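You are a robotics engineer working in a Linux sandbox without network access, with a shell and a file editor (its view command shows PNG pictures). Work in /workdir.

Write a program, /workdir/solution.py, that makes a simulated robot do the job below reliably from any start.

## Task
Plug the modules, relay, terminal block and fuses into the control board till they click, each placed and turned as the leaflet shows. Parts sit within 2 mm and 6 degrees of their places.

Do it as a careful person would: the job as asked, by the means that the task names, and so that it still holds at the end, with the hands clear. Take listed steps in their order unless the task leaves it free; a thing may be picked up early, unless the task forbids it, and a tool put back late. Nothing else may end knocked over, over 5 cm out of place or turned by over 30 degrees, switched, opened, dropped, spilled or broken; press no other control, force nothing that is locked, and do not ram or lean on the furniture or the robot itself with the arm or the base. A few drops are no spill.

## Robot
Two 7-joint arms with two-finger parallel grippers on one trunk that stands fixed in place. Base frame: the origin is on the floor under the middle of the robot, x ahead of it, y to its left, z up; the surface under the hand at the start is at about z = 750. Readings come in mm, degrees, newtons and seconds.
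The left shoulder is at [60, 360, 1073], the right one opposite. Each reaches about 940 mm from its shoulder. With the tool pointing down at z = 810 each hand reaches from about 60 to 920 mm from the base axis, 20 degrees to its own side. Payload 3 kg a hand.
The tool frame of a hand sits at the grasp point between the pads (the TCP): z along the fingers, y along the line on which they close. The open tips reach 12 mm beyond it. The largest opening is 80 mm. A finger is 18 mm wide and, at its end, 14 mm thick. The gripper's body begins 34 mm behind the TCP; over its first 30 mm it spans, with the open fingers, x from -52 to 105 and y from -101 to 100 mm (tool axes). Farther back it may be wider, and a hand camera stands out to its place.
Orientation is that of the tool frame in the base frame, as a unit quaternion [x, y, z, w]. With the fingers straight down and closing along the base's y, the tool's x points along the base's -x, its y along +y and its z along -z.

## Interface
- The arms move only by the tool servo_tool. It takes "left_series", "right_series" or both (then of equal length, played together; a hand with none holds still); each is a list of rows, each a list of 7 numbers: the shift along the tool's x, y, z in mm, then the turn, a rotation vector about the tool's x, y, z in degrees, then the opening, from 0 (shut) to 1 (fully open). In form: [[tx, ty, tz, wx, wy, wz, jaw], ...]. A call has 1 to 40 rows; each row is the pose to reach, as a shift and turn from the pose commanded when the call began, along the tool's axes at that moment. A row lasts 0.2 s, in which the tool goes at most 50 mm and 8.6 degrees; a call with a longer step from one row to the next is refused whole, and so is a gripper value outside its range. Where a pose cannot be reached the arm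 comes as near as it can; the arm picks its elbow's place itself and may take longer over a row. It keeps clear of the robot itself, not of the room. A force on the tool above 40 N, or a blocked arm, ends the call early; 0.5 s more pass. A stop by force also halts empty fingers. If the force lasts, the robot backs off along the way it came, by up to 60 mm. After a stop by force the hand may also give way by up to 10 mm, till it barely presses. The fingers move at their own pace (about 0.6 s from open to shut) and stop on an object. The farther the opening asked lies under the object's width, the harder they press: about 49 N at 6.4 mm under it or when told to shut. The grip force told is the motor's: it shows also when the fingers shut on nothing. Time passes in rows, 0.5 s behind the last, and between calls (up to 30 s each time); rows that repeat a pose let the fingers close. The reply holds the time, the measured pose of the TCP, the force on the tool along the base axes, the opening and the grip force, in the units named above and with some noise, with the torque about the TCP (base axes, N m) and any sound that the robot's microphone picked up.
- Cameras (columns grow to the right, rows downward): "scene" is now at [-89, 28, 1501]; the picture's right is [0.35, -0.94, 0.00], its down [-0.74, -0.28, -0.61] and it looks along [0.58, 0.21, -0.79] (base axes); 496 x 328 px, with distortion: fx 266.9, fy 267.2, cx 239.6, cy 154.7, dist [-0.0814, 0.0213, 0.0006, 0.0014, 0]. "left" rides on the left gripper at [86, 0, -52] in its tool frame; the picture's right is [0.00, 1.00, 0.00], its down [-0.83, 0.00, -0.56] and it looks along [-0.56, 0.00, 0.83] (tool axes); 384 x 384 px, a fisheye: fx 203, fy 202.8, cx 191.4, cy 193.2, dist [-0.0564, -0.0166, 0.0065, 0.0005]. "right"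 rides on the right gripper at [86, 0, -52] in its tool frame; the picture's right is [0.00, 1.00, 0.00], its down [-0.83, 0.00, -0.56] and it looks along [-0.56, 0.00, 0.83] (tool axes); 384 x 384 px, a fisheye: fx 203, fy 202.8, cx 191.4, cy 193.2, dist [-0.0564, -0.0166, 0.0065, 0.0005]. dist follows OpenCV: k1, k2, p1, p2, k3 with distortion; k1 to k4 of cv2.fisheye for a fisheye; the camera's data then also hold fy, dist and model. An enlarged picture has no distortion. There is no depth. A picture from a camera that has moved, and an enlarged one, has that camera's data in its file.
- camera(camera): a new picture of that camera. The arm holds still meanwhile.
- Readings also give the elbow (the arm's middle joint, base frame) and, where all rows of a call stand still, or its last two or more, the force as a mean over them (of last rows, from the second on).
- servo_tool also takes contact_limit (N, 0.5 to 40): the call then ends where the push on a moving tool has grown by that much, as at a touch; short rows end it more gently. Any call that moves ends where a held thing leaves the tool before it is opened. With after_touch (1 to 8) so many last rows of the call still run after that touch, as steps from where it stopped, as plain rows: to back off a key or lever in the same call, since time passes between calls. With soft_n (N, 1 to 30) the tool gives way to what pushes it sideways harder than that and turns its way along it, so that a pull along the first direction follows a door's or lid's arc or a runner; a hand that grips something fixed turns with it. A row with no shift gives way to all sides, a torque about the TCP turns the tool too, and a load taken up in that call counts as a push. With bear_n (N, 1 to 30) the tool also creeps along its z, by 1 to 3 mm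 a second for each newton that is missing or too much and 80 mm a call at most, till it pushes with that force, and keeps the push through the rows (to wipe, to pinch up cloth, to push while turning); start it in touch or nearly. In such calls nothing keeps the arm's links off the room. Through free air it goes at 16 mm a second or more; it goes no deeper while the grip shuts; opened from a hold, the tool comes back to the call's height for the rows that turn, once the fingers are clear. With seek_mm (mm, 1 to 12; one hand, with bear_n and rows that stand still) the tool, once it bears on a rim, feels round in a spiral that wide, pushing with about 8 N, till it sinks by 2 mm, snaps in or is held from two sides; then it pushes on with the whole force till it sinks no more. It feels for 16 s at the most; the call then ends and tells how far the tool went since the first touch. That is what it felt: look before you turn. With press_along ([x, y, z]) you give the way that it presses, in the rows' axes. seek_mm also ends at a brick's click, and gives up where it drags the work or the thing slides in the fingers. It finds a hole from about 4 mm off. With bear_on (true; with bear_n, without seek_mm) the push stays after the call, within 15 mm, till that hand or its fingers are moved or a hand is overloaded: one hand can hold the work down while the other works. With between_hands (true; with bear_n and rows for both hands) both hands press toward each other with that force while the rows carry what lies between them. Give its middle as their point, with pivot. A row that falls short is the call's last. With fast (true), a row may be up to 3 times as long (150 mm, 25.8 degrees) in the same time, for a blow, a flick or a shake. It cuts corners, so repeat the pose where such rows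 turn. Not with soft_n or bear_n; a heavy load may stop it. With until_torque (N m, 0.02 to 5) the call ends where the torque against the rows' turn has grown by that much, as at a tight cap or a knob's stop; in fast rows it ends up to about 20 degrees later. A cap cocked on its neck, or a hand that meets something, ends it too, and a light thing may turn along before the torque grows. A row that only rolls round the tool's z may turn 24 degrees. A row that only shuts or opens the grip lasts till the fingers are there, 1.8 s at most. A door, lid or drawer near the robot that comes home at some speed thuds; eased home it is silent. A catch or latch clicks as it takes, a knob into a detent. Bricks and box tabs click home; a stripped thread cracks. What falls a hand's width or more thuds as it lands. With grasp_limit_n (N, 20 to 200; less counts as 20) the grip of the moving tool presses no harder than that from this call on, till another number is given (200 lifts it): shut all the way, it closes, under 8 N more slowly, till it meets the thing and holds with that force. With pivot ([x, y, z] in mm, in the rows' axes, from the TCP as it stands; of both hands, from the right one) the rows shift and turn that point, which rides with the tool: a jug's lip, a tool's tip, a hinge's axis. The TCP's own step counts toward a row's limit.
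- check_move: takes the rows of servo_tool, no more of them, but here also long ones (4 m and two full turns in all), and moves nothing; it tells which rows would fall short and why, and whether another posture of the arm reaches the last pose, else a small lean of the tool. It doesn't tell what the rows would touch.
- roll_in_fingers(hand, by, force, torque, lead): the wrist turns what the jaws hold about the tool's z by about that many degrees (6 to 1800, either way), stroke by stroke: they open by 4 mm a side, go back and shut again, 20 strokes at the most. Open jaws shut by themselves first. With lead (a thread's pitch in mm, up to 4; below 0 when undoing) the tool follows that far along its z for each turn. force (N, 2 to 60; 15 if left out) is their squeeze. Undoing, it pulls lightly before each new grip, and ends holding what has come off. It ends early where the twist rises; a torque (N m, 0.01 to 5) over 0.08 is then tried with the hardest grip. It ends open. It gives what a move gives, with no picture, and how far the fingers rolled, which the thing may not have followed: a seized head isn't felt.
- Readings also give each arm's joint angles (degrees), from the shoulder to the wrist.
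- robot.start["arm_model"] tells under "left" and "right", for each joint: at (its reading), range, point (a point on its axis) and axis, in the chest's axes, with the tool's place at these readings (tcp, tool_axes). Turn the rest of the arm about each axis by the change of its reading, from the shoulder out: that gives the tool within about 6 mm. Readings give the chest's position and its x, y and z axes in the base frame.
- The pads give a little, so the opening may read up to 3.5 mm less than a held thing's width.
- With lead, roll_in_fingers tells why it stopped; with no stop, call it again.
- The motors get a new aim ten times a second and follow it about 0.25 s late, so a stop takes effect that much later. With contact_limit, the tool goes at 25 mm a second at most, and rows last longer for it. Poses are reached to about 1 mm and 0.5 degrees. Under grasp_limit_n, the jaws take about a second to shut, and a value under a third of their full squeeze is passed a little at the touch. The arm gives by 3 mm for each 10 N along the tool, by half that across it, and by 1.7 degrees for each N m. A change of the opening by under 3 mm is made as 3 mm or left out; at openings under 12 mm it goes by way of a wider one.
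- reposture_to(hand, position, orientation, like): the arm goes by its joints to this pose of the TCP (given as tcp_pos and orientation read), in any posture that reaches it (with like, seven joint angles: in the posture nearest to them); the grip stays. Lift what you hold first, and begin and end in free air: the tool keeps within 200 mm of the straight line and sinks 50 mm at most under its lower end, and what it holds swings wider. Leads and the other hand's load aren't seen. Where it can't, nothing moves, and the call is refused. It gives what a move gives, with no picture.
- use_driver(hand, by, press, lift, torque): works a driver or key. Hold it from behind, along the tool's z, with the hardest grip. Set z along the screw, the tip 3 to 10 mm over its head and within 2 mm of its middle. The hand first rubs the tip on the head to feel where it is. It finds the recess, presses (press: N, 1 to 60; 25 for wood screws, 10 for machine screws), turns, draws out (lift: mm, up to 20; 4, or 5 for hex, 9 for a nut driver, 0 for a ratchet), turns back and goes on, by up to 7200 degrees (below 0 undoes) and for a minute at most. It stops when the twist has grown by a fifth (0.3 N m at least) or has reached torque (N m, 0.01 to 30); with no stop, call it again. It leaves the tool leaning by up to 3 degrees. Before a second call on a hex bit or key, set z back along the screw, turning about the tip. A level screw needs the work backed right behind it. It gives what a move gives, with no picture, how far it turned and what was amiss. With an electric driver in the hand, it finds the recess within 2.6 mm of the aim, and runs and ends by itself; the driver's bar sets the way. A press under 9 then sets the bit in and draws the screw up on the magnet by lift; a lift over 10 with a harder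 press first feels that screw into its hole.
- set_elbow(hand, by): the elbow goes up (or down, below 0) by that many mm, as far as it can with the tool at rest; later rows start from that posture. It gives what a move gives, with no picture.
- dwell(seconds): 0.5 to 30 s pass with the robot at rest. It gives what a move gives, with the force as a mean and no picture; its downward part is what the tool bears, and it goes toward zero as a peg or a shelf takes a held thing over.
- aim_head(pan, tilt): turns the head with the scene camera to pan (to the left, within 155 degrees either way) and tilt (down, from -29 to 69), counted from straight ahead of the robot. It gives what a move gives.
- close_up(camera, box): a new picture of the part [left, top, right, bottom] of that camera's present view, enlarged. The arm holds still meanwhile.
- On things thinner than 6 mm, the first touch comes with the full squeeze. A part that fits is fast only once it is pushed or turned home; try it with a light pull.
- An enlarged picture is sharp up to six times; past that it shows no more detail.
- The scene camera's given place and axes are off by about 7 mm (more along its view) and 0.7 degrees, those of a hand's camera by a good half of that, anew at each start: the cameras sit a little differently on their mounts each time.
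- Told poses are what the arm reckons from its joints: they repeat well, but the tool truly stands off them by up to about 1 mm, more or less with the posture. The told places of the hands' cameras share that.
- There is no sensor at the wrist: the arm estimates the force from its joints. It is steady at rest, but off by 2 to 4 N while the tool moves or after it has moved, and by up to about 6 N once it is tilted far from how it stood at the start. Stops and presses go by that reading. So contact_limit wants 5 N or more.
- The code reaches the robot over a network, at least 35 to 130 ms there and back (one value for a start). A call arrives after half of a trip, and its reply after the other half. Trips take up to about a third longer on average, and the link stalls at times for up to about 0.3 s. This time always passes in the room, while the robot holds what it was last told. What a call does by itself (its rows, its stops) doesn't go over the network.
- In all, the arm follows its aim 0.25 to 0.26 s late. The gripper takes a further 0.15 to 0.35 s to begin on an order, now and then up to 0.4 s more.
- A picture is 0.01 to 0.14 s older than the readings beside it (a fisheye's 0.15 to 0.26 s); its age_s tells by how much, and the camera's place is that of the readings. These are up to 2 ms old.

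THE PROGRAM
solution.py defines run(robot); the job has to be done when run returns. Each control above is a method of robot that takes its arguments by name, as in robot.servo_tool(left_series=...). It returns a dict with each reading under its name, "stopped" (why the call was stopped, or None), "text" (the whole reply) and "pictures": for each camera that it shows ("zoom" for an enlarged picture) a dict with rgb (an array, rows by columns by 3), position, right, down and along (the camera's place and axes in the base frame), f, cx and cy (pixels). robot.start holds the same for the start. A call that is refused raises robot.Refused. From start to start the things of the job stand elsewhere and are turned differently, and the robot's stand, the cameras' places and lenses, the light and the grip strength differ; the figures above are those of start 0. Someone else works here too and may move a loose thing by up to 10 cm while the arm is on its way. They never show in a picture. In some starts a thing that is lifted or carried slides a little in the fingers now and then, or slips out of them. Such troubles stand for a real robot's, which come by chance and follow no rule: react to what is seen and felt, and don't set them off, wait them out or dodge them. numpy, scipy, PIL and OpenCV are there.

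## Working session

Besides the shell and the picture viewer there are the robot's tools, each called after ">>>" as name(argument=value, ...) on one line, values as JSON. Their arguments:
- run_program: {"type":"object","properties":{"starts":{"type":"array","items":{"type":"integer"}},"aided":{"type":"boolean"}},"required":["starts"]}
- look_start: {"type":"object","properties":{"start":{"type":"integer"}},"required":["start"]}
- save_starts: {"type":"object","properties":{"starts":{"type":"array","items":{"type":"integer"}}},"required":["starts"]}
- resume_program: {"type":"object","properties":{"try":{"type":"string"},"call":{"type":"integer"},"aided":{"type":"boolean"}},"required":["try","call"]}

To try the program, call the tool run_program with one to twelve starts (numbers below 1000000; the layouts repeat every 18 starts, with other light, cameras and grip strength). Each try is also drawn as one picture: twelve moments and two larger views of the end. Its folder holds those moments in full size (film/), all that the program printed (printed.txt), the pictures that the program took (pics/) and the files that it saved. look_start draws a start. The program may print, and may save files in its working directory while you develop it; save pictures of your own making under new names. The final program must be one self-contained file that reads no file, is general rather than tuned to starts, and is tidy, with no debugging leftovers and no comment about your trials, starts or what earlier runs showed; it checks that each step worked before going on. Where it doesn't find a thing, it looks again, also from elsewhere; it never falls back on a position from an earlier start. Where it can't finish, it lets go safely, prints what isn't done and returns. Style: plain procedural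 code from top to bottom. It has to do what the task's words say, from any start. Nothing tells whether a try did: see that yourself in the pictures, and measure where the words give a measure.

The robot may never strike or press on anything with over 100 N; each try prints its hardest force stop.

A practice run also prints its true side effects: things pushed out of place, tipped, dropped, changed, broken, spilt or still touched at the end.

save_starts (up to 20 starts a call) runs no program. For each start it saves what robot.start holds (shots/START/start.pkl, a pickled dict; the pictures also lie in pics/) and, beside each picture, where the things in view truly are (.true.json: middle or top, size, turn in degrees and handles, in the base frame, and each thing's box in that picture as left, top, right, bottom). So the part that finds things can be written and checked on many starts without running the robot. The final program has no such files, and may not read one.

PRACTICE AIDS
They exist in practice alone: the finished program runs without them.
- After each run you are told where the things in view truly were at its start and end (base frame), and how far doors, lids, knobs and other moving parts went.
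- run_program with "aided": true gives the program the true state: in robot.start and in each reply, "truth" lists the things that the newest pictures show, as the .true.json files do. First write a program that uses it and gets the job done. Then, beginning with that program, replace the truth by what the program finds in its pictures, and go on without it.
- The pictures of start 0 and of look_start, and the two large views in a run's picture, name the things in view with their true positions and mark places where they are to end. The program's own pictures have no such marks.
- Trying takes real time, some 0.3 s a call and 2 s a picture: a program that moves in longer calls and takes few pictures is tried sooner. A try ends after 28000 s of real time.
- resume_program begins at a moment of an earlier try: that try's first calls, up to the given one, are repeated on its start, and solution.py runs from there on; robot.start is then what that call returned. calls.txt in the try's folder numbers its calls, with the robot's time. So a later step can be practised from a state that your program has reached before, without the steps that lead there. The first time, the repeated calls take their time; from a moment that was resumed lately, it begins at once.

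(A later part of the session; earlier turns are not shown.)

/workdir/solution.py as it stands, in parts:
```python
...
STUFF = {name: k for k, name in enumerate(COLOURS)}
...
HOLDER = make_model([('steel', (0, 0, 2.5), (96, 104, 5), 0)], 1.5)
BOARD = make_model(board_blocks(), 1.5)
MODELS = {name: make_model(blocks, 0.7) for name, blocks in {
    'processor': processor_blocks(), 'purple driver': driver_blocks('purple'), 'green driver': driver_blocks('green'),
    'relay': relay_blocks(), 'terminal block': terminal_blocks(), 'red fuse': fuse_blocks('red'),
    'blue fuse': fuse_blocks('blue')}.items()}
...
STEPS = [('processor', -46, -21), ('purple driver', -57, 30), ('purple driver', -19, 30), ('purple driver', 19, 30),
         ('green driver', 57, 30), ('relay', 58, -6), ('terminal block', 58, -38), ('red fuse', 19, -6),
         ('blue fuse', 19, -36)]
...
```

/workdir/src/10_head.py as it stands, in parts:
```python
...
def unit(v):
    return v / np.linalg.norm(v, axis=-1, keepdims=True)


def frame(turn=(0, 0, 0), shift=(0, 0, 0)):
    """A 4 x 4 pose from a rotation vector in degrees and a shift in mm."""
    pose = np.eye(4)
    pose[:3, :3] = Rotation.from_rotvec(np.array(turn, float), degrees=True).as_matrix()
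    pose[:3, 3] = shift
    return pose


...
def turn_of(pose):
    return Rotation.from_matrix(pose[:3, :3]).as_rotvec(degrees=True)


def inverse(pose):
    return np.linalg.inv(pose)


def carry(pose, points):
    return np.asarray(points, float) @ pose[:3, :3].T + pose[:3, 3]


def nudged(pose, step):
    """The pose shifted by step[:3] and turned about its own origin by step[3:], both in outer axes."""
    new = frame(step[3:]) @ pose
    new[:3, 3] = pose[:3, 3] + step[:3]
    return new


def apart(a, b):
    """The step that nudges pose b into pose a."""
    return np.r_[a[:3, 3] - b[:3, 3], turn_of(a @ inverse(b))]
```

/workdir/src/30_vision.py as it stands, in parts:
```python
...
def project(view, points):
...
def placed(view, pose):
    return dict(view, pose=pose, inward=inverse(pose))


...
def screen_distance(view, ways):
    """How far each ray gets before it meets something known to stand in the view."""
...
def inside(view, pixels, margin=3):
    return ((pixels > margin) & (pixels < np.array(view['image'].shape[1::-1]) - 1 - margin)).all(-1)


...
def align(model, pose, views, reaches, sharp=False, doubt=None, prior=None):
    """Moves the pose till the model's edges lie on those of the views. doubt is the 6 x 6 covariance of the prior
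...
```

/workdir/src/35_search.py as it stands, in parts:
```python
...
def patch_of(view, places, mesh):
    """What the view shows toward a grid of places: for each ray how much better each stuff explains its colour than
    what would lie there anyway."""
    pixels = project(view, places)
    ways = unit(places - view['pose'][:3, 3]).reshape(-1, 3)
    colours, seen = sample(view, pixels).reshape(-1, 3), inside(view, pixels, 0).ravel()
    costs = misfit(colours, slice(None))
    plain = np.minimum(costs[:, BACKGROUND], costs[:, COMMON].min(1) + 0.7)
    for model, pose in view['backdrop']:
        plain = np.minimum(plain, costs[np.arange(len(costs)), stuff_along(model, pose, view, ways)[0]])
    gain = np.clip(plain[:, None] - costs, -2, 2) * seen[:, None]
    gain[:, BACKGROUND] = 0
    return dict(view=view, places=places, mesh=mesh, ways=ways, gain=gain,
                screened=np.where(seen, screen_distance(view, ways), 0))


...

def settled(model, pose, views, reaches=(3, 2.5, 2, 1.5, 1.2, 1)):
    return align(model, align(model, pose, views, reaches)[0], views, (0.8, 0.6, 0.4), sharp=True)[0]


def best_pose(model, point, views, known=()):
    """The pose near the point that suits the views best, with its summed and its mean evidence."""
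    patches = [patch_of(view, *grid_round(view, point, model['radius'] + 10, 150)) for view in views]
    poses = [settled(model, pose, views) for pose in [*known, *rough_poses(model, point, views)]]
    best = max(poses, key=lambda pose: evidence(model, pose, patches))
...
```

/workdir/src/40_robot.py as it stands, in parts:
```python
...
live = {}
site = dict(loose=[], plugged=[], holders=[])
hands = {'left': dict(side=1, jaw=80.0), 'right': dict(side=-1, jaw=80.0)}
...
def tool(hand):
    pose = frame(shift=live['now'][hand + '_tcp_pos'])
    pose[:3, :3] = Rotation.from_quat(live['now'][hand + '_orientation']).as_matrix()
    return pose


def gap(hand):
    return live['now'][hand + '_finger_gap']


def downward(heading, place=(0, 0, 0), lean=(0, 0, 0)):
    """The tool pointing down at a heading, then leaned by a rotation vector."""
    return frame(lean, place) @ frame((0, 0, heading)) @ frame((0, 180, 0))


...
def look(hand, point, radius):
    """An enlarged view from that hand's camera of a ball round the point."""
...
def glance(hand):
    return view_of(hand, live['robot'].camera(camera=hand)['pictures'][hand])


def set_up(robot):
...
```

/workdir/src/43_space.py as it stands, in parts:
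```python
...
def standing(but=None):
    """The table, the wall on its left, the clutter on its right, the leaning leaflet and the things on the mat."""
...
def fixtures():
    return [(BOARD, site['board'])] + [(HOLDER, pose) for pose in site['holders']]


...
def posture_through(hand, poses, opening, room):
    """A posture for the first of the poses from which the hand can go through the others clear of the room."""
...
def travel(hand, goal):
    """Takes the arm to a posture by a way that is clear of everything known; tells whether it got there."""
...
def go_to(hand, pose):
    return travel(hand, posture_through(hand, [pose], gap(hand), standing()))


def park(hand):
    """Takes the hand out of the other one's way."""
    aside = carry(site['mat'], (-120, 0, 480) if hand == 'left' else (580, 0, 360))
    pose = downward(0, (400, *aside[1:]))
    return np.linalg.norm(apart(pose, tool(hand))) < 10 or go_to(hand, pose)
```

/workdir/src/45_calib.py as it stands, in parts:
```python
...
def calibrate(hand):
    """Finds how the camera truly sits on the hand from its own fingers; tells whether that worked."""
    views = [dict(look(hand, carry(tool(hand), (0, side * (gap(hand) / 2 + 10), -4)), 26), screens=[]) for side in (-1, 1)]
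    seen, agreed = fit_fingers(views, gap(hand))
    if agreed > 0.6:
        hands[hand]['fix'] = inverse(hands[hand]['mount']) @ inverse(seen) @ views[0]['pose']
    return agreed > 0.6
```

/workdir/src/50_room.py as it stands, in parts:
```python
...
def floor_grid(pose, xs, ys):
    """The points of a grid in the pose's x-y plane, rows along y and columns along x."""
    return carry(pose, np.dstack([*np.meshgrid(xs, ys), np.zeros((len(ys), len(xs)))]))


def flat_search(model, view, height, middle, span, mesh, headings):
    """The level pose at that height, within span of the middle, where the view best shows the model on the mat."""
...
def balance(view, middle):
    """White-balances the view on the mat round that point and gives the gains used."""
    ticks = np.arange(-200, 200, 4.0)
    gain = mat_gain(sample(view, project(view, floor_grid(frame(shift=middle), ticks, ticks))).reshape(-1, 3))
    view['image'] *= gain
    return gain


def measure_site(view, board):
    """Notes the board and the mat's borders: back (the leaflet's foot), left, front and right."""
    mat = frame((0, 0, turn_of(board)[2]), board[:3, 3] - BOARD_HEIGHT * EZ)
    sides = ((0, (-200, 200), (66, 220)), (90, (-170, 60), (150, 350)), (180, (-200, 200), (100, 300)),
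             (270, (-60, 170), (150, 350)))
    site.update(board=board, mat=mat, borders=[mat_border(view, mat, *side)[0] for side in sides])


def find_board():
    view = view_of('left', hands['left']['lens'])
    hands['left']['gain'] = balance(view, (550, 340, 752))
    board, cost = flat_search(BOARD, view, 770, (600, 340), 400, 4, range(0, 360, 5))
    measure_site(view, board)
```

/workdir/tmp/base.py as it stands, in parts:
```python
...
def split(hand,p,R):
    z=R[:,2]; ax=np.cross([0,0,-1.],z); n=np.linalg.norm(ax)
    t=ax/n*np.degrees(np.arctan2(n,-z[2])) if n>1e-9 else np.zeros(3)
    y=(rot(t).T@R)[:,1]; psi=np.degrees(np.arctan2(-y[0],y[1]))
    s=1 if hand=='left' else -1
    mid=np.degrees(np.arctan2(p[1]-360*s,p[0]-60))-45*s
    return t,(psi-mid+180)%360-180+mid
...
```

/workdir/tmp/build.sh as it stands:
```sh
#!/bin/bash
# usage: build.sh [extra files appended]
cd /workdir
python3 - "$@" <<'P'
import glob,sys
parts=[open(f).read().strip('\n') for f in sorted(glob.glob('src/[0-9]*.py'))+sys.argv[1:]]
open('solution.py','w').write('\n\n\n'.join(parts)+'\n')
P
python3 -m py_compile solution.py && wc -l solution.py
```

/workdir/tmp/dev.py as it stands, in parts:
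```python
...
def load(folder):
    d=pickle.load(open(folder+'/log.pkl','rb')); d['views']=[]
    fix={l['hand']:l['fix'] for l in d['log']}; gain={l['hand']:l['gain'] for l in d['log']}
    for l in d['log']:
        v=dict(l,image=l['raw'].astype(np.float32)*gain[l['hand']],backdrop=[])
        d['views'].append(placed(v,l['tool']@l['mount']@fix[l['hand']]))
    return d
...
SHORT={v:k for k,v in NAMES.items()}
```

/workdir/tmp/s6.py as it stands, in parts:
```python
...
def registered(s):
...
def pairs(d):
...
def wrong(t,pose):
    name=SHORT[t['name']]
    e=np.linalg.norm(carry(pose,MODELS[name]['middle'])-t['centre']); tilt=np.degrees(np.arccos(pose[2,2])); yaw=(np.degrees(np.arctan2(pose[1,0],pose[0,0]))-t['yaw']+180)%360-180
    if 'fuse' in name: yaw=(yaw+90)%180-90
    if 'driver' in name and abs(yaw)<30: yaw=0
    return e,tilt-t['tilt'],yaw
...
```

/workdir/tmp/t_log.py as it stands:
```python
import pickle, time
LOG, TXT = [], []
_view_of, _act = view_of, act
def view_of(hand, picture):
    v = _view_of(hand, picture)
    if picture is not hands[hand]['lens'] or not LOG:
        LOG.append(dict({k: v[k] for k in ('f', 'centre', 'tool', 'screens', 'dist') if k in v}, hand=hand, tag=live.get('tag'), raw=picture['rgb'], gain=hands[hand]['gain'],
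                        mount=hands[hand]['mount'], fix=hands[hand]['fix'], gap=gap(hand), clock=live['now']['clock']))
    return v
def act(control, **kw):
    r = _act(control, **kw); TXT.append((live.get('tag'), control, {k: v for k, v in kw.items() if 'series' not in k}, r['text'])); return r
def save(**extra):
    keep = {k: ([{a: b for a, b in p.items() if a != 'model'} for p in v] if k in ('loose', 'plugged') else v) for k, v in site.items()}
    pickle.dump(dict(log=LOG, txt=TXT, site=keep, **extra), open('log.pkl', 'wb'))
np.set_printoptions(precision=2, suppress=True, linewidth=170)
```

View /workdir/tmp/a.png

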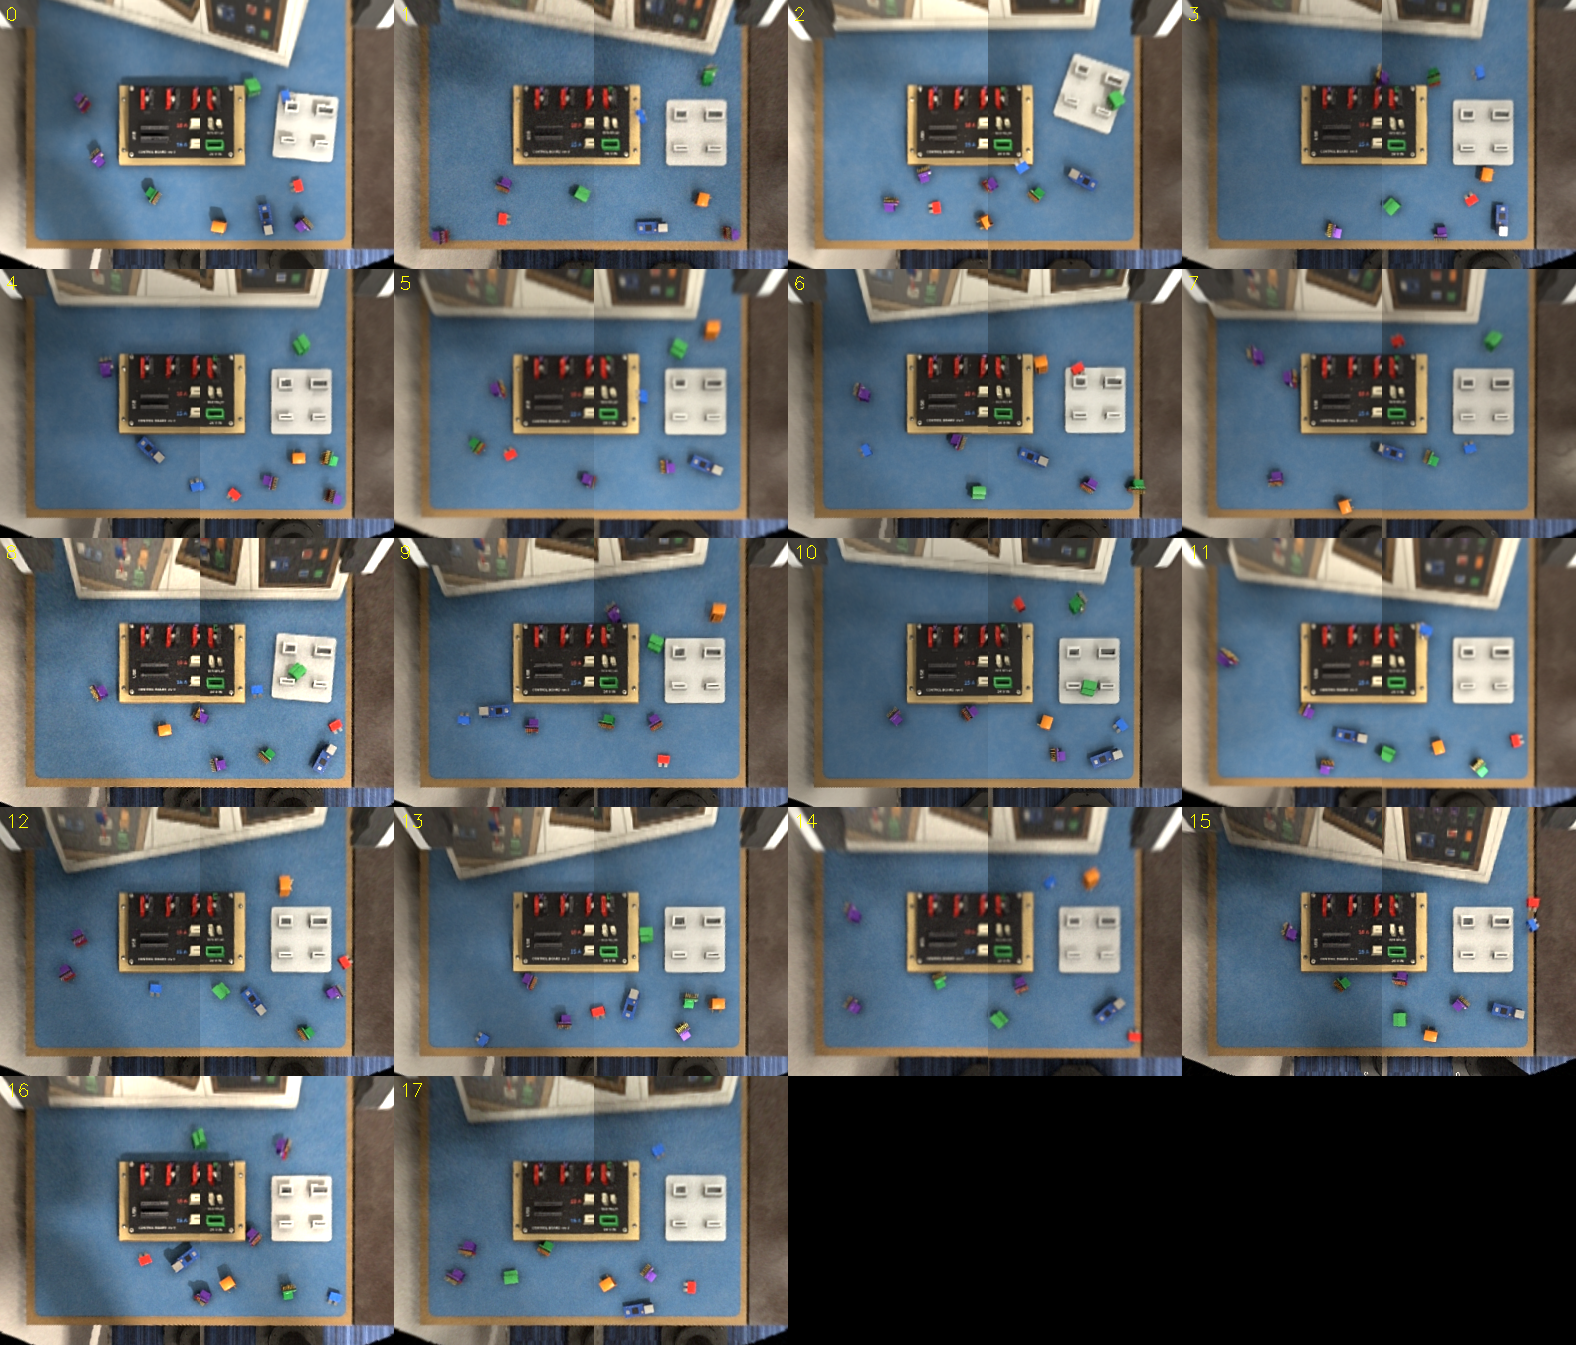

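```bash
cd /workdir && cut -c1-220 runs/012_start0/printed.txt | head -70; python3 - <<'E'
import pickle
d=pickle.load(open('/workdir/runs/012_start0/log.pkl','rb'))
print([(l['hand'][0],l['tag']) for l in d['log']])
E
python3 tmp/r1.py 2>&1 | cut -c1-200
```

```text
cal True [-2.    1.75  9.97  0.18  0.11  0.27]
board [497.41 329.34 768.22] [  0.22  -0.18 -90.06] 0.8754125412541254
cal True [-2.62 -0.26 -0.04 -0.12  0.02 -0.21]
===== purple driver
purple driver [342.01 132.41 759.23] [ 0.98  0.04 -0.21] 418 0.6
lean [  0.15  -3.23   0.   132.52] [344.23 129.61 765.3 ]
pre [ 0.  0.  0.  0. -0. -0.] 0.0
down [-0.33 -0.61  0.8   0.01 -0.1   0.2 ] [-0.9 -0.2  1.8] stopped in row 2 (right hand): the force on the tool changed by as much as was asked; the commanded pose now lies on the row's line, as far along as the tool go
gap 0.0 [-0.8 -0.3  0.7]
H True
held [ 0. -0.  0. -0.  0.  0.] 0.0
L True True [9.6, 2.0, -16.1, 161.5, 73.1, 58.9, -70.5] [153.0, 367.0, 1385.8]
take [ 0.15 -0.11  0.08 -0.17  0.05  0.07] 0.15942028985507245
in [ 0.28 -0.39  0.21 -0.03 -0.2  -0.42] [ 1.4 -1.1  0.6] [-1.3  0.2 -1.9] None
take2 [ 0.05 -0.04  0.08  0.01 -0.09 -0.09] 0.08695652173913043
gap 0.0 [0.3 0.4 0.4] [-1.3  0.1 -1.8]
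held [-0.31 -0.23 -0.34 -0.03  0.3   0.13] 0.08571428571428572
held [-0.2   0.27 -0.07  0.11 -0.01  0.08] 0.2962962962962963
board [-0.31 -0.53  0.77 -0.19  0.09 -0.08] 0.8217821782178217
[-0.38  0.58  9.28  0.18  0.03  0.07]
[-0.26  3.54 -5.91 -0.28  0.26 -0.27] [ 0.2 -3.6  2. ] 6.1 clock: 61.1 | left_wrist_force: [0.2, -3.6, 2.0] | left_mean force: [-0.42, -1.54, 8.07] | left_finger_gap: 0.0 | left_gripper_force: 0.0 | the left tool went si
[-0.22  3.54 -5.92 -0.28  0.14 -0.27] [ 0.1 -3.4  0.8]
end [ 0.05  0.51 -0.53 -1.95  0.64 -0.04] 0.21450151057401812
===== relay
relay [330.95 269.82 757.13] [ 0.07 -1.   -0.05] 549 0.66
lean [ -5.26  -6.23   0.   -12.21] [327.12 271.03 764.96]
pre [ 0.44  0.39  1.38  0.51 -0.27 -0.37] 0.4507042253521127
down [-0.54 -0.3   2.31  0.01 -0.15  0.2 ] [-0.3 -0.5  0.3] stopped in row 2 (right hand): the force on the tool changed by as much as was asked; the commanded pose now lies on the row's line, as far along as the tool go
gap 18.1 [-0.3 -0.2  0.3]
H True
held [-0.06 -0.49 -0.26 -1.49  0.76  0.  ] 0.5
L True True [39.4, 4.5, -46.6, 161.1, 74.4, 62.5, -71.2] [161.0, 355.0, 1384.1]
take [-0.51 -1.58  1.58  0.22  0.25  0.24] 0.30708661417322836
in [ 0.08 -0.13  0.34  0.08 -0.19 -0.09] [0.2 0.  0.6] [-2.  -0.5 -1.5] None
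take2 [-0.12 -0.36 -0.45  0.03 -0.02  0.06] 0.3253968253968254
gap 14.1 [ 0.5 -1.   1.1] [-2.1 -1.2 -1. ]
held [ 0.74  0.36  0.33 -1.13 -0.28 -0.74] 0.22935779816513763
held [-0.02 -0.12  0.71 -1.67  2.57  0.85] 0.35789473684210527
board [-1.32 -0.95  0.37 -0.07  0.11 -0.03] 0.9870689655172413
[ 0.64 -0.04  9.41  0.   -0.04 -0.31]
[ 1.71 -0.64  6.81  0.01 -1.01 -0.13] [ 1.   1.4 27.2] 2.7 clock: 107.5 | left_wrist_force: [1.0, 1.4, 27.2] | left_mean force: [-1.34, 0.64, 24.38] | left_finger_gap: 14.1 | left_gripper_force: 48.9 | stops so far: 1, t
[ 1.81 -0.74  6.91  0.01 -1.01 -0.13] [1.  0.5 0.1]
end [ 0.51 -0.97  0.32  0.25  1.02 -1.16] 0.17532467532467533
===== red fuse
red fuse [400.47 149.86 753.49] [-0.   -1.    0.05] 457 0.87
lean [ -3.01  -0.91   0.   -76.86] [399.41 154.25 763.28]
pre [0.48 0.53 0.84 0.17 0.09 0.36] 1.0
down [ 0.02 -0.05  0.89  0.13  0.2   0.14] [-1.2 -1.3  2.9] None
gap 17.0 [-0.2 -0.7  3.1]
H True
held [ 0.21  0.16  0.41  0.05 -0.11  0.04] 0.4375
L False False [37.6, -30.0, -51.9, 168.3, 10.6, 37.3, -17.5] [8.9, 481.1, 1371.9]
take [ 0.21  1.6  -0.98 -0.26  0.17  0.18] 0.6388888888888888
in [ 9.24 81.64 72.99 14.52 -0.14  0.12] [ 0.3 -0.3  1.3] [-1.5 -0.5 -2. ] stopped in row 1 (left hand): the arm was blocked; the commanded pose is now the measured one
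take2 [ 0.14  0.06  0.14  0.02 -0.2  -0.19] 0.7777777777777778
gap 0.0 [0.1 0.1 1.4] [-1.5 -0.3 -2. ]
held [ 0.15  0.37  0.14  0.12 -0.14  0.07] 0.3132530120481928
held [ 0.06  0.22 -0.04  0.6   0.08 -0.46] 0.3614457831325301
board [-0.84 -0.09  1.04 -0.08 -0.03 -0.12] 0.4698275862068966
[ 0.09 -1.11  8.74 -0.3  -0.18  0.45]
[ 13.61  -1.13 -37.74  -0.22  -0.09   0.47] [ 0.7 -1.8 -0.7] 2.6 clock: 160.1 | left_wrist_force: [0.7, -1.8, -0.7] | left_mean force: [0.26, -1.12, 1.12] | left_finger_gap: 0.0 | left_gripper_force: 34.7 | stops so far:
[ 13.69  -1.11 -37.66  -0.3   -0.18   0.45] [ 0.6 -1.4 -0.5]
end [-0.66 -0.06  0.03  0.02 -0.77 -0.03] 0.18072289156626506
[('l', None), ('l', 'finger'), ('l', 'finger'), ('l', 'board'), ('r', 'finger'), ('r', 'finger'), ('r', 'finger'), ('l', 'locate purple driver'), ('l', 'locate purple driver'), ('r', 'pre purple driver'), ('r', 'given purple driver'), ('l', 'take purple driver'), ('l', 'take purple driver'), ('r', 'take purple driver'), ('l', 'held purple driver'), ('l', 'over purple driver'), ('l', 'over purple driver'), ('l', 'push purple driver'), ('l', 'end purple driver'), ('l', 'locate relay'), ('l', 'locate relay'), ('r', 'pre relay'), ('r', 'given relay'), ('l', 'take relay'), ('l', 'take relay'), ('r', 'take relay'), ('l', 'held relay'), ('l', 'over relay'), ('l', 'over relay'), ('l', 'push relay'), ('l', 'end relay'), ('l', 'locate red fuse'), ('l', 'locate red fuse'), ('r', 'pre red fuse'), ('r', 'given red fuse'), ('l', 'take red fuse'), ('l', 'take red fuse'), ('r', 'take red fuse'), ('l', 'held red fuse'), ('l', 'over red fuse'), ('l', 'over red fuse'), ('l', 'push red fuse'), ('l', 'end red fuse')]
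0 [1.09 1.06 1.06] [496. 328. 770.] -90.0 1.17 | -145,-16,0.67 | -241,90,0.88 | -185,180,0.89 | -267,-90,0.67 | 0.5
1 [1.24 1.21 1.21] [696. 288. 770.] -90.0 1.29 | -145,-10,0.69 | -233,90,0.86 | -181,180,0.87 | -253,-89,0.80 | 0.5
2 [1.25 1.37 1.47] [692. 280. 770.] -90.0 1.39 | -153,0,0.79 | -235,89,0.89 | -183,180,0.92 | -257,-90,0.75 | 0.5
3 [0.98 0.96 0.95] [596. 428. 770.] -90.0 1.21 | -157,-5,0.70 | -241,89,0.84 | -185,180,0.87 | -263,-90,0.87 | 0.5
4 [1.16 1.12 1.14] [544. 328. 770.] -90.0 1.2 | -141,0,0.78 | -239,90,0.88 | -183,180,0.85 | -261,-89,0.72 | 0.5
5 [1.13 1.21 1.2 ] [648. 284. 770.] -90.0 1.44 | -123,-1,0.49 | -239,90,0.85 | -187,180,0.87 | -265,-90,0.70 | 0.5
6 [1.09 1.15 1.21] [540. 336. 770.] -90.0 1.25 | -129,6,0.65 | -235,90,0.89 | -181,-179,0.87 | -259,-90,0.55 | 0.5
7 [1.   1.   0.99] [592. 276. 770.] -90.0 1.25 | -117,-1,0.71 | -237,89,0.87 | -183,180,0.81 | -261,-90,0.74 | 0.5
8 [1.4  1.37 1.34] [496. 332. 770.] -90.0 1.14 | -107,0,0.83 | -233,90,0.88 | -177,180,0.90 | -255,-90,0.72 | 0.5
9 [1.24 1.26 1.3 ] [544. 324. 770.] -90.0 1.25 | -135,7,0.82 | -235,89,0.91 | -181,180,0.90 | -259,-90,0.81 | 0.5
10 [0.93 0.93 0.93] [640. 380. 770.] -90.0 1.17 | -145,-6,0.65 | -237,89,0.85 | -183,180,0.91 | -259,-90,0.85 | 0.5
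11 [1.26 1.29 1.3 ] [596. 276. 770.] -90.0 1.43 | -109,-7,0.65 | -243,90,0.85 | -187,180,0.89 | -259,-90,0.52 | 0.6
12 [1.23 1.21 1.21] [488. 328. 770.] -90.0 1.07 | -129,10,0.77 | -237,89,0.90 | -185,180,0.91 | -261,-90,0.68 | 0.6
13 [1.   1.03 1.05] [492. 376. 770.] -90.0 1.21 | -125,12,0.76 | -237,90,0.91 | -179,180,0.90 | -253,-91,0.74 | 0.6
14 [1.07 1.06 1.  ] [640. 328. 770.] -90.0 1.42 | -123,-1,0.50 | -229,89,0.85 | -179,180,0.85 | -251,-90,0.61 | 0.6
15 [1.29 1.24 1.12] [440. 428. 770.] -90.0 1.03 | -115,-9,0.87 | -243,90,0.94 | -187,180,0.85 | -267,-89,0.68 | 0.6
16 [1.54 1.47 1.46] [488. 328. 770.] -90.0 1.19 | -157,-1,0.79 | -239,89,0.90 | -181,180,0.89 | -259,-90,0.81 | 0.6
17 [1.04 1.18 1.28] [556. 368. 770.] -90.0 1.32 | -143,4,0.69 | -245,89,0.88 | -189,180,0.91 | -267,-90,0.74 | 0.6
```

```bash
cd /workdir
python3 - <<'E'
import re
p='/workdir/src/35_search.py'
s=open(p).read()
s=s.replace('''def settled(model, pose, views, reaches=(3, 2.5, 2, 1.5, 1.2, 1)):
    return align(model, align(model, pose, views, reaches)[0], views, (0.8, 0.6, 0.4), sharp=True)[0]
''','''def settled(model, pose, views, reaches=(3, 2.5, 2, 1.5, 1.2, 1)):
    return align(model, align(model, pose, views, reaches)[0], views, (0.8, 0.6, 0.4), sharp=True)[0]


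def dressed(view, things):
    """The view with known things in it, which hide what is behind them and account for their own colours."""
    return dict(view, backdrop=things, screens=view['screens'] + [(pose, m['low'], m['high']) for m, pose in things])
''')
open(p,'w').write(s)
E
cat > src/55_survey.py <<'E'
def station(x, y, z, heading=0, lean=0):
    """A pose for looking down from that place over the mat, but not too near the robot."""
    point = carry(site['mat'], (x, y, z))
    return downward(heading, (max(point[0], 400), *point[1:]), (0, lean, 0))


def bodies(parts):
    return [(part['model'], part['pose']) for part in parts]


def middle_of(part):
    return carry(part['pose'], part['model']['middle'])


def fit_fixture(model, pose, views, mm):
    """Where the views show the board or the holder, known to within mm, and the share of its edges that agree."""
    doubt = np.diag([mm, mm, mm / 2, 0.5, 0.5, mm / 2]) ** 2
    rough = align(model, pose, views, [reach for reach in (8, 6, 5, 4, 3, 2, 1.5) if reach <= mm], doubt=doubt)[0]
    return align(model, rough, views, (1.5, 1, 0.7), True, doubt, pose)[:2]


def board_seen():
    """Where the left hand's camera sees the board from here, or None."""
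    view = dressed(look('left', site['board'][:3, 3], 110), bodies(site['plugged']))
    pose, agreed = fit_fixture(BOARD, site['board'], [view], 10)
    return pose if agreed > 0.5 else None


def moved(view, shift):
    return dict(placed(view, shift @ view['pose']), screens=[(shift @ pose, *box) for pose, *box in view['screens']])


def find_holder(view):
    heading, middle = int(turn_of(site['mat'])[2]), carry(site['mat'], (120, 0, 0))
    pose, cost = flat_search(HOLDER, view, middle[2] + 5, middle, 280, 3, range(heading - 45, heading + 45, 3))
    pose = fit_fixture(HOLDER, nudged(pose, -5 * np.eye(6)[2]), [view], 5)[0]
    site['holders'] = [frame((0, 0, turn_of(pose)[2]), (*pose[:2, 3], middle[2]))] if cost < 1.5 else []
    return cost


def spots_in(view):
    """The places on the table where the view shows a part's colour, each with its strength and stuff."""
    places = floor_grid(site['mat'] @ frame(shift=(0, 0, 8)), np.arange(-280, 340, 2.0), np.arange(-220, 200, 2.0))
    patch = patch_of(dict(view, backdrop=fixtures() + bodies(site['plugged'])), places, 2.0)
    back, _, front, _ = (carry(inverse(border), places)[..., 1] for border in site['borders'])
    usable = (patch['screened'].reshape(back.shape) > 1000) & (back < -4) & (front < 16)
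    least = np.where((np.abs(carry(inverse(site['mat']), places)[..., :2]) < (90, 70)).all(-1), 1.0, 0.5)
    spots = []
    for stuff in {model['stuff'][0] for model in MODELS.values()}:
        strength = cv2.GaussianBlur(np.maximum(patch['gain'][:, stuff].reshape(back.shape), 0) * usable, (0, 0), 2)
        peaks = (strength > least) & (strength == cv2.dilate(strength, np.ones((11, 11))))
        spots += [dict(power=power, point=at, stuff=stuff, views=[]) for power, at in zip(strength[peaks], places[peaks])]
    return spots


def overlapping(a, b):
    """Whether the two are sightings of one thing."""
    local = [carry(inverse(one['pose']), middle_of(other)) for one, other in ((a, b), (b, a))]
    return any(((point > part['model']['low'].min(0) - 2) & (point < part['model']['high'].max(0) + 2)).all()
               for point, part in zip(local, (a, b)))


def parts_at(spots):
    """The parts that the spots' views show, the clearest first, and no more of a kind than are left to plug in."""
    wanted, fits, parts = [name for name, _, _ in STEPS[len(site['plugged']):]], [], []
    for spot, name in itertools.product(spots, set(wanted)):
        model = MODELS[name]
        if spot['views'] and model['stuff'][0] == spot['stuff']:
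            known = [part['pose'] for part in site['loose']
                     if part['name'] == name and np.linalg.norm(middle_of(part) - spot['point']) < 25]
            pose, total, mean = best_pose(model, spot['point'], spot['views'], known)
            fits.append(dict(name=name, model=model, pose=pose, total=total, mean=mean))
    for part in sorted(fits, key=lambda part: -part['total']):
        if part['mean'] > CREDIBLE and part['name'] in wanted and not any(overlapping(part, other) for other in parts):
            wanted.remove(part['name'])
            parts.append(part)
    live['fits'] = fits
    return parts


def survey(stations):
    """Looks over the mat from the stations, and notes the holder and the loose parts."""
    wholes, seen, spots = [], [], []
    for pose in stations:
        if go_to('left', pose):
            wholes.append(glance('left'))
    if wholes:
        live['holder'] = find_holder(wholes[-1])
    for spot in sorted((spot for view in wholes for spot in spots_in(view)), key=lambda spot: -spot['power']):
        if all(spot['stuff'] != other['stuff'] or np.linalg.norm(spot['point'] - other['point']) > 14 for other in spots):
            spots.append(spot)
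    for pose in stations[::-1]:
        board = board_seen() if go_to('left', pose) else None
        for spot in spots if board is not None else []:
            view = moved(look('left', spot['point'], 42 if spot['stuff'] == STUFF['navy'] else 30), site['board'] @ inverse(board))
            way = unit(spot['point'] - view['pose'][:3, 3])
            if inside(view, project(view, spot['point']), 25) and np.isinf(screen_distance(view, way[None])[0]):
                spot['views'].append(dressed(view, fixtures() + bodies(site['plugged'])))
    site['loose'] = parts_at(spots)


def get_bearings():
    """Calibrates both hands' cameras and measures the board and the mat; tells whether that worked."""
    park('right')
    if not any(go_to('left', station(x, -60, 150, 0, 25)) and calibrate('left') for x in (0, -50, 50)):
        return False
    for x in (0, 60, -60):
        board = board_seen() if go_to('left', station(x, -20, 180)) else None
        if board is not None:
            measure_site(glance('left'), frame((0, 0, turn_of(board)[2]), board[:3, 3]))
            break
    else:
        return False
    park('left')
    for place in ((190, -100, 130, 0, 25), (190, -70, 130, 180, -25), (230, -120, 130, 0, 25), (150, -80, 160, 180, -25)):
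        if go_to('right', station(*place)):
            hands['right']['gain'] *= balance(glance('right'), carry(site['mat'], (60, -60, 0)))
            if calibrate('right'):
                return park('right')
    return False


CREDIBLE = 0.5
E
python3 - <<'E'
p='/workdir/src/43_space.py'
s=open(p).read()
s=s.replace('''    return travel(hand, posture_through(hand, [pose], gap(hand), standing()))
''','''    there = np.linalg.norm(apart(pose, tool(hand))) < 5
    return there or travel(hand, posture_through(hand, [pose], gap(hand), standing()))
''')
s=s.replace('''    pose = downward(0, (400, *aside[1:]))
    return np.linalg.norm(apart(pose, tool(hand))) < 10 or go_to(hand, pose)''','''    return go_to(hand, downward(0, (400, *aside[1:])))''')
open(p,'w').write(s)
E
cat > tmp/t_surv.py <<'E'
def run(robot):
    set_up(robot); live['tag']='first'; find_board()
    ok=get_bearings(); live['tag']='survey'; t=time.process_time()
    survey([station(-70,-45,180),station(120,-45,180)])
    print(ok,len(site['loose']),'holder %.2f'%live['holder'],len(live['fits']),round(live['now']['clock']),round(time.process_time()-t))
    save(fits=[{k:v for k,v in f.items() if k!='model'} for f in live['fits']])
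E
tmp/build.sh tmp/t_log.py tmp/t_surv.py
```

```text
1028 solution.py
```

>>> run_program(starts=[1,2,11,15])

```text
start 1: the program ran to its end; ended at 31 s after 52 calls; force stops 0; side effects: none; picture: runs/016_start1/film.png
truly, at the start (base frame, mm): purple driver module middle [601.0, 395.0, 759.0], turned -22.0 degrees; purple driver module middle [519.0, 494.0, 759.0], turned 93.0 degrees; purple driver module middle [527.0, 37.0, 759.0], turned -86.0 degrees; green driver module middle [776.0, 72.0, 759.0], turned -172.0 degrees; processor module middle [535.0, 160.0, 760.0], turned 92.0 degrees; red blade fuse middle [547.0, 395.0, 754.0], turned 175.0 degrees; blue blade fuse middle [711.0, 176.0, 760.0], turned -154.0 degrees; orange relay middle [578.0, 79.0, 760.0], turned 167.0 degrees; terminal block middle [588.0, 271.0, 758.0], turned -119.0 degrees; glue bottle cap middle [670.0, -170.0, 901.0], turned -90.0 degrees; glue bottle middle [670.0, -170.0, 821.0], turned -90.0 degrees; parts holder middle [687.0, 90.0, 759.0], turned -90.0 degrees
truly, at the end (base frame, mm): purple driver module middle [601.0, 395.0, 759.0], turned -22.0 degrees; purple driver module middle [519.0, 494.0, 759.0], turned 93.0 degrees; purple driver module middle [527.0, 37.0, 759.0], turned -86.0 degrees; green driver module middle [776.0, 72.0, 759.0], turned -172.0 degrees; processor module middle [535.0, 160.0, 760.0], turned 92.0 degrees; red blade fuse middle [547.0, 395.0, 754.0], turned 175.0 degrees; blue blade fuse middle [711.0, 176.0, 760.0], turned -154.0 degrees; orange relay middle [578.0, 79.0, 760.0], turned 167.0 degrees; terminal block middle [588.0, 271.0, 758.0], turned -119.0 degrees; parts holder middle [687.0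, 90.0, 759.0], turned -90.0 degrees; control board leaflet middle [946.0, 251.0, 885.0], turned -100.0 degrees; glue bottle cap middle [670.0, -170.0, 901.0], turned -90.0 degrees; glue bottle middle [670.0, -170.0, 821.0], turned -90.0 degrees
True 9 holder 0.38 18 29 33

start 2: the program ran to its end; ended at 27 s after 48 calls; force stops 0; side effects: none; picture: runs/016_start2/film.png
truly, at the start (base frame, mm): purple driver module middle [571.0, 405.0, 759.0], turned 178.0 degrees; purple driver module middle [603.0, 249.0, 759.0], turned -54.0 degrees; purple driver module middle [619.0, 353.0, 759.0], turned -163.0 degrees; green driver module middle [587.0, 175.0, 759.0], turned -42.0 degrees; processor module middle [610.0, 101.0, 760.0], turned -118.0 degrees; red blade fuse middle [566.0, 337.0, 754.0], turned 7.0 degrees; blue blade fuse middle [632.0, 198.0, 762.0], turned -60.0 degrees; orange relay middle [542.0, 258.0, 760.0], turned 27.0 degrees; terminal block middle [733.0, 51.0, 763.0], turned -150.0 degrees; glue bottle cap middle [670.0, -170.0, 901.0], turned -90.0 degrees; glue bottle middle [670.0, -170.0, 821.0], turned -90.0 degrees; parts holder middle [750.0, 86.0, 759.0], turned -109.0 degrees
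truly, at the end (base frame, mm): purple driver module middle [571.0, 405.0, 759.0], turned 178.0 degrees; purple driver module middle [603.0, 249.0, 759.0], turned -54.0 degrees; purple driver module middle [619.0, 353.0, 759.0], turned -163.0 degrees; green driver module middle [587.0, 175.0, 759.0], turned -42.0 degrees; processor module middle [610.0, 101.0, 760.0], turned -118.0 degrees; red blade fuse middle [566.0, 337.0, 754.0], turned 7.0 degrees; blue blade fuse middle [632.0, 198.0, 762.0], turned -60.0 degrees; orange relay middle [542.0, 258.0, 760.0], turned 27.0 degrees; terminal block middle [733.0, 51.0, 763.0], turned -150.0 degrees; control board leaflet middle [953.0, 292.0, 885.0], turned -90.0 degrees; parts holder middle [750.0, 86.0, 759.0], turned -109.0 degrees; glue bottle cap middle [670.0, -170.0, 901.0], turned -90.0 degrees; glue bottle middle [670.0, -170.0, 821.0], turned -90.0 degrees
True 9 holder 0.81 16 26 33

start 11: the program ran to its end; ended at 27 s after 50 calls; force stops 0; side effects: none; picture: runs/016_start11/film.png
truly, at the start (base frame, mm): purple driver module middle [604.0, 498.0, 759.0], turned 137.0 degrees; purple driver module middle [433.0, 339.0, 759.0], turned 171.0 degrees; purple driver module middle [522.0, 371.0, 759.0], turned -117.0 degrees; green driver module middle [433.0, 96.0, 759.0], turned -133.0 degrees; processor module middle [480.0, 301.0, 760.0], turned 80.0 degrees; red blade fuse middle [475.0, 34.0, 754.0], turned -166.0 degrees; blue blade fuse middle [642.0, 182.0, 763.0], turned 74.0 degrees; orange relay middle [463.0, 164.0, 760.0], turned 17.0 degrees; terminal block middle [454.0, 242.0, 758.0], turned -115.0 degrees; glue bottle cap middle [570.0, -170.0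, 901.0], turned -90.0 degrees; glue bottle middle [570.0, -170.0, 821.0], turned -90.0 degrees; parts holder middle [587.0, 90.0, 759.0], turned -90.0 degrees; control board leaflet middle [807.0, 264.0, 885.0], turned -97.0 degrees
truly, at the end (base frame, mm): purple driver module middle [604.0, 498.0, 759.0], turned 137.0 degrees; purple driver module middle [433.0, 339.0, 759.0], turned 171.0 degrees; purple driver module middle [522.0, 371.0, 759.0], turned -117.0 degrees; green driver module middle [433.0, 96.0, 759.0], turned -133.0 degrees; processor module middle [480.0, 301.0, 760.0], turned 80.0 degrees; red blade fuse middle [475.0, 34.0, 754.0], turned -166.0 degrees; blue blade fuse middle [642.0, 182.0, 763.0], turned 74.0 degrees; orange relay middle [463.0, 164.0, 760.0], turned 17.0 degrees; terminal block middle [454.0, 242.0, 758.0], turned -115.0 degrees; control board leaflet middle [807.0, 264.0, 885.0], turned -97.0 degrees; glue bottle cap middle [570.0, -170.0, 901.0], turned -90.0 degrees; parts holder middle [587.0, 90.0, 759.0], turned -90.0 degrees; glue bottle middle [570.0, -170.0, 821.0], turned -90.0 degrees
True 9 holder 0.44 17 25 34

start 15: the program ran to its end; ended at 23 s after 48 calls; force stops 0; side effects: none; picture: runs/016_start15/film.png
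truly, at the start (base frame, mm): purple driver module middle [372.0, 372.0, 759.0], turned -7.0 degrees; purple driver module middle [332.0, 275.0, 759.0], turned 137.0 degrees; purple driver module middle [447.0, 548.0, 759.0], turned -108.0 degrees; green driver module middle [364.0, 466.0, 759.0], turned -51.0 degrees; processor module middle [321.0, 204.0, 760.0], turned 78.0 degrees; red blade fuse middle [494.0, 159.0, 753.0], turned 88.0 degrees; blue blade fuse middle [463.0, 157.0, 753.0], turned -151.0 degrees; orange relay middle [286.0, 323.0, 760.0], turned -101.0 degrees; terminal block middle [309.0, 372.0, 758.0], turned 0.0 degrees; glue bottle cap middle [420.0, -20.0, 901.0], turned -90.0 degrees; glue bottle middle [420.0, -20.0, 821.0], turned -90.0 degrees; parts holder middle [437.0, 240.0, 759.0], turned -90.0 degrees; control board leaflet middle [656.0, 424.0, 885.0], turned -99.0 degrees; desk lamp middle [801.0, -50.0, 978.0], turned -60.0 degrees
truly, at the end (base frame, mm): purple driver module middle [372.0, 372.0, 759.0], turned -7.0 degrees; purple driver module middle [332.0, 275.0, 759.0], turned 137.0 degrees; purple driver module middle [447.0, 548.0, 759.0], turned -108.0 degrees; green driver module middle [364.0, 466.0, 759.0], turned -51.0 degrees; processor module middle [321.0, 204.0, 760.0], turned 78.0 degrees; red blade fuse middle [494.0, 159.0, 753.0], turned 88.0 degrees; blue blade fuse middle [463.0, 157.0, 753.0], turned -151.0 degrees; orange relay middle [286.0, 323.0, 760.0], turned -101.0 degrees; terminal block middle [309.0, 372.0, 758.0], turned 0.0 degrees; glue bottle cap middle [420.0, -20.0, 901.0], turned -90.0 degrees; control board leaflet middle [656.0, 424.0, 885.0], turned -99.0 degrees; parts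 holder middle [437.0, 240.0, 759.0], turned -90.0 degrees; glue bottle middle [420.0, -20.0, 821.0], turned -90.0 degrees
True 9 holder 0.47 16 22 33
```

```bash
cd /workdir && cat > tmp/q2.py <<'E'
exec(open('/workdir/tmp/s6.py').read().split("def support")[0])
if not os.path.exists('/workdir/tmp/truth.pkl'):
    pickle.dump([[t for t,_ in pairs(registered(s))] for s in range(18)],open('/workdir/tmp/truth.pkl','wb'))
TR=pickle.load(open('/workdir/tmp/truth.pkl','rb'))
for f in sorted(glob.glob('/workdir/runs/%s_start*'%sys.argv[1])):
    s=int(f.split('start')[1]); d=pickle.load(open(f+'/log.pkl','rb')); out=[]
    for p in d['site']['loose']:
        c=carry(p['pose'],MODELS[p['name']]['middle']); t=min(TR[s%18],key=lambda t:np.linalg.norm(c-t['centre']))
        e=wrong(t,p['pose']); out.append('%s%s %.1f(%.0f,%.0f,%.0f)'%(p['name'][:2],'' if SHORT[t['name']]==p['name'] else '!!',p['mean'],*e))
    print(s,*out); print('    rest',*['%s %d/%.1f'%(q['name'][:2],q['total'],q['mean']) for q in d['fits'] if not any(np.allclose(q['pose'],p['pose']) for p in d['site']['loose'])],d['site']['board'][:3,3],[(h[:2,3].round(),turn_of(h)[2].round()) for h in d['site']['holders']],['%.0f'%-(inverse(a)@d['site']['mat'])[1,3] for a in d['site']['borders']])
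E
python3 tmp/q2.py 016
```

```text
1 pr 1.9(1,1,0) te 2.4(1,-2,0) re 1.9(3,-1,1) pu 2.1(2,-1,0) re 2.5(1,-1,1) pu 1.5(4,-1,0) gr 1.6(4,-1,0) pu 1.3(4,-3,0) bl 2.3(2,1,1)
    rest gr 683/1.9 te 420/1.3 pr 107/0.6 pr 871/1.1 bl 267/0.9 bl 294/1.0 re 8/0.1 re 191/0.8 re -2/-0.0 [697.21 281.36 769.15] [(array([688.,  90.]), np.float64(-89.0))] ['153', '237', '183', '261']
11 pr 1.8(2,4,1) te 2.2(2,3,1) re 2.2(4,-3,1) pu 2.2(1,-1,0) pu 2.0(3,-1,0) pu 1.8(1,-2,0) bl 2.4(4,-1,0) re 2.4(6,1,-1) gr 1.0(5,-3,0)
    rest gr 590/1.6 pr 167/0.7 pr 1379/1.8 te 201/0.6 re 0/0.0 bl 254/1.1 bl 242/1.3 bl 267/1.2 [599.03 281.17 768.47] [(array([589.,  89.]), np.float64(-90.0))] ['113', '237', '183', '261']
15 pr 1.8(3,2,0) te 2.5(0,3,0) pu 1.9(1,-3,0) pu 2.0(1,-0,0) re 2.0(1,-2,-1) gr 2.0(1,-1,0) pu 1.8(2,-1,0) re 2.4(2,1,1) bl 2.1(2,-1,0)
    rest gr 744/2.0 te 315/0.9 pr 80/0.3 pr 1234/1.8 bl 364/1.5 bl 298/1.0 re 72/0.6 [447.63 430.51 769.31] [(array([439., 238.]), np.float64(-90.0))] ['111', '237', '183', '261']
2 pr 1.6(2,2,-0) te 2.3(3,2,0) re 2.3(2,-0,-0) pu 2.2(1,-1,0) pu 2.1(2,-1,0) pu 2.1(1,-1,0) gr 1.9(1,-1,0) re 2.4(1,3,-0) bl 2.1(1,0,-0)
    rest gr 618/1.8 te 270/0.7 pr 1209/1.6 bl 173/0.6 pr 49/0.3 re 0/0.0 re -35/-0.3 [697.97 280.22 768.49] [(array([748.,  85.]), np.float64(-110.0))] ['157', '237', '183', '263']
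```

```bash
cd /workdir && cat > tmp/q3.py <<'E'
exec(open('/workdir/tmp/s6.py').read().split("def support")[0])
TR=pickle.load(open('/workdir/tmp/truth.pkl','rb'))
for s in (1,11):
    d=load('/workdir/runs/016_start%d'%s); mat=d['site']['mat']
    print(s,apart(d['log'][-1]['fix'],np.eye(4)))
    for p in d['site']['loose']:
        M=MODELS[p['name']]; c=carry(p['pose'],M['middle']); t=min(TR[s%18],key=lambda t:np.linalg.norm(c-t['centre']))
        print('  ',p['name'],carry(inverse(mat),c).round(),c-t['centre'],'low %.1f'%(carry(p['pose'],M['points'])[:,2].min()-mat[2,3]))
    V=[v for v in d['views'] if v['tag']=='survey' and 'dist' not in v and v['f']<400]
    for v in V: 
        b,a=fit_fixture(BOARD,d['site']['board'],[v],10); print('  board',apart(b,d['site']['board']),round(a,2))
E
python3 tmp/q3.py
```

```text
1 [-1.   -3.92 -5.01 -0.37 -0.21 -0.27]
   processor [ 121. -163.    7.] [ 0.57 -0.77 -0.43] low -0.8
   terminal block [   8. -110.    6.] [-0.56  0.88 -0.29] low -1.2
   relay [ 202. -119.    6.] [ 2.33 -0.9  -1.67] low -1.8
   purple driver [-116.  -96.    7.] [-1.16  0.98 -0.16] low -0.7
   red fuse [-115. -150.    1.] [-1.01 -0.14 -0.49] low -1.2
   purple driver [-213. -178.    9.] [-1.85 -1.81  2.48] low 1.9
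   green driver [210.  80.   6.] [ 3.4   0.31 -1.35] low -1.9
   purple driver [ 246. -172.    4.] [ 0.9  -3.36 -2.79] low -3.4
   blue fuse [105.  14.   7.] [ 1.48  0.78 -1.1 ] low -1.7
  board [-0.77  1.14  0.2   0.34 -0.08  0.04] 0.94
  board [0. 0. 0. 0. 0. 0.] 0.0
  board [-1.4   0.27  1.01  0.02  0.02 -0.08] 0.66
  board [0. 0. 0. 0. 0. 0.] 0.0
  board [0. 0. 0. 0. 0. 0.] 0.0
  board [0. 0. 0. 0. 0. 0.] 0.0
  board [-1.16  0.92  0.39  0.   -0.01 -0.1 ] 0.73
  board [ 0.82  0.05 -0.34  0.33  0.06 -0.03] 0.91
  board [ 3.24 -0.98  0.41  0.   -0.   -1.86] 0.62
  board [0. 0. 0. 0. 0. 0.] 0.0
  board [0. 0. 0. 0. 0. 0.] 0.0
  board [0. 0. 0. 0. 0. 0.] 0.0
  board [0. 0. 0. 0. 0. 0.] 0.0
  board [0. 0. 0. 0. 0. 0.] 0.0
  board [0. 0. 0. 0. 0. 0.] 0.0
  board [0. 0. 0. 0. 0. 0.] 0.0
11 [ 0.43  2.25  8.64 -0.1  -0.02  0.06]
   processor [ -22. -118.    9.] [1.24 1.05 0.1 ] low -0.7
   terminal block [  38. -144.    5.] [ 1.23 -0.06 -1.5 ] low -2.1
   relay [ 117. -134.    6.] [ 2.51 -0.79 -2.41] low -1.8
   purple driver [-91. -76.   6.] [ 0.46  0.73 -1.07] low -1.0
   purple driver [-219.    7.    6.] [ 0.32  2.41 -1.82] low -1.7
   purple driver [ -59. -165.    6.] [ 0.62  0.32 -1.27] low -1.3
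   blue fuse [98. 46. 10.] [ 3.84  1.46 -1.5 ] low 7.6
   red fuse [ 249. -122.   -1.] [ 3.42 -2.56 -3.5 ] low -3.7
   green driver [ 187. -167.    3.] [ 0.86 -2.63 -4.67] low -5.1
  board [-0.48  0.25  0.1   0.33  0.04 -0.15] 0.87
  board [-0.84 -0.95  1.38  0.34  0.01 -0.25] 0.96
  board [ 0.  0.  0.  0.  0. -0.] 0.0
  board [ 0.  0.  0.  0.  0. -0.] 0.0
  board [-0.21 -2.51 -0.61 -0.01 -0.01 -0.28] 0.97
  board [-0.08 -0.53  0.38  0.39  0.2  -0.27] 0.85
  board [ 0.  0.  0.  0.  0. -0.] 0.0
  board [-0.54  0.65  0.7  -0.01  0.02 -0.18] 0.51
  board [ 0.  0.  0.  0.  0. -0.] 0.0
```

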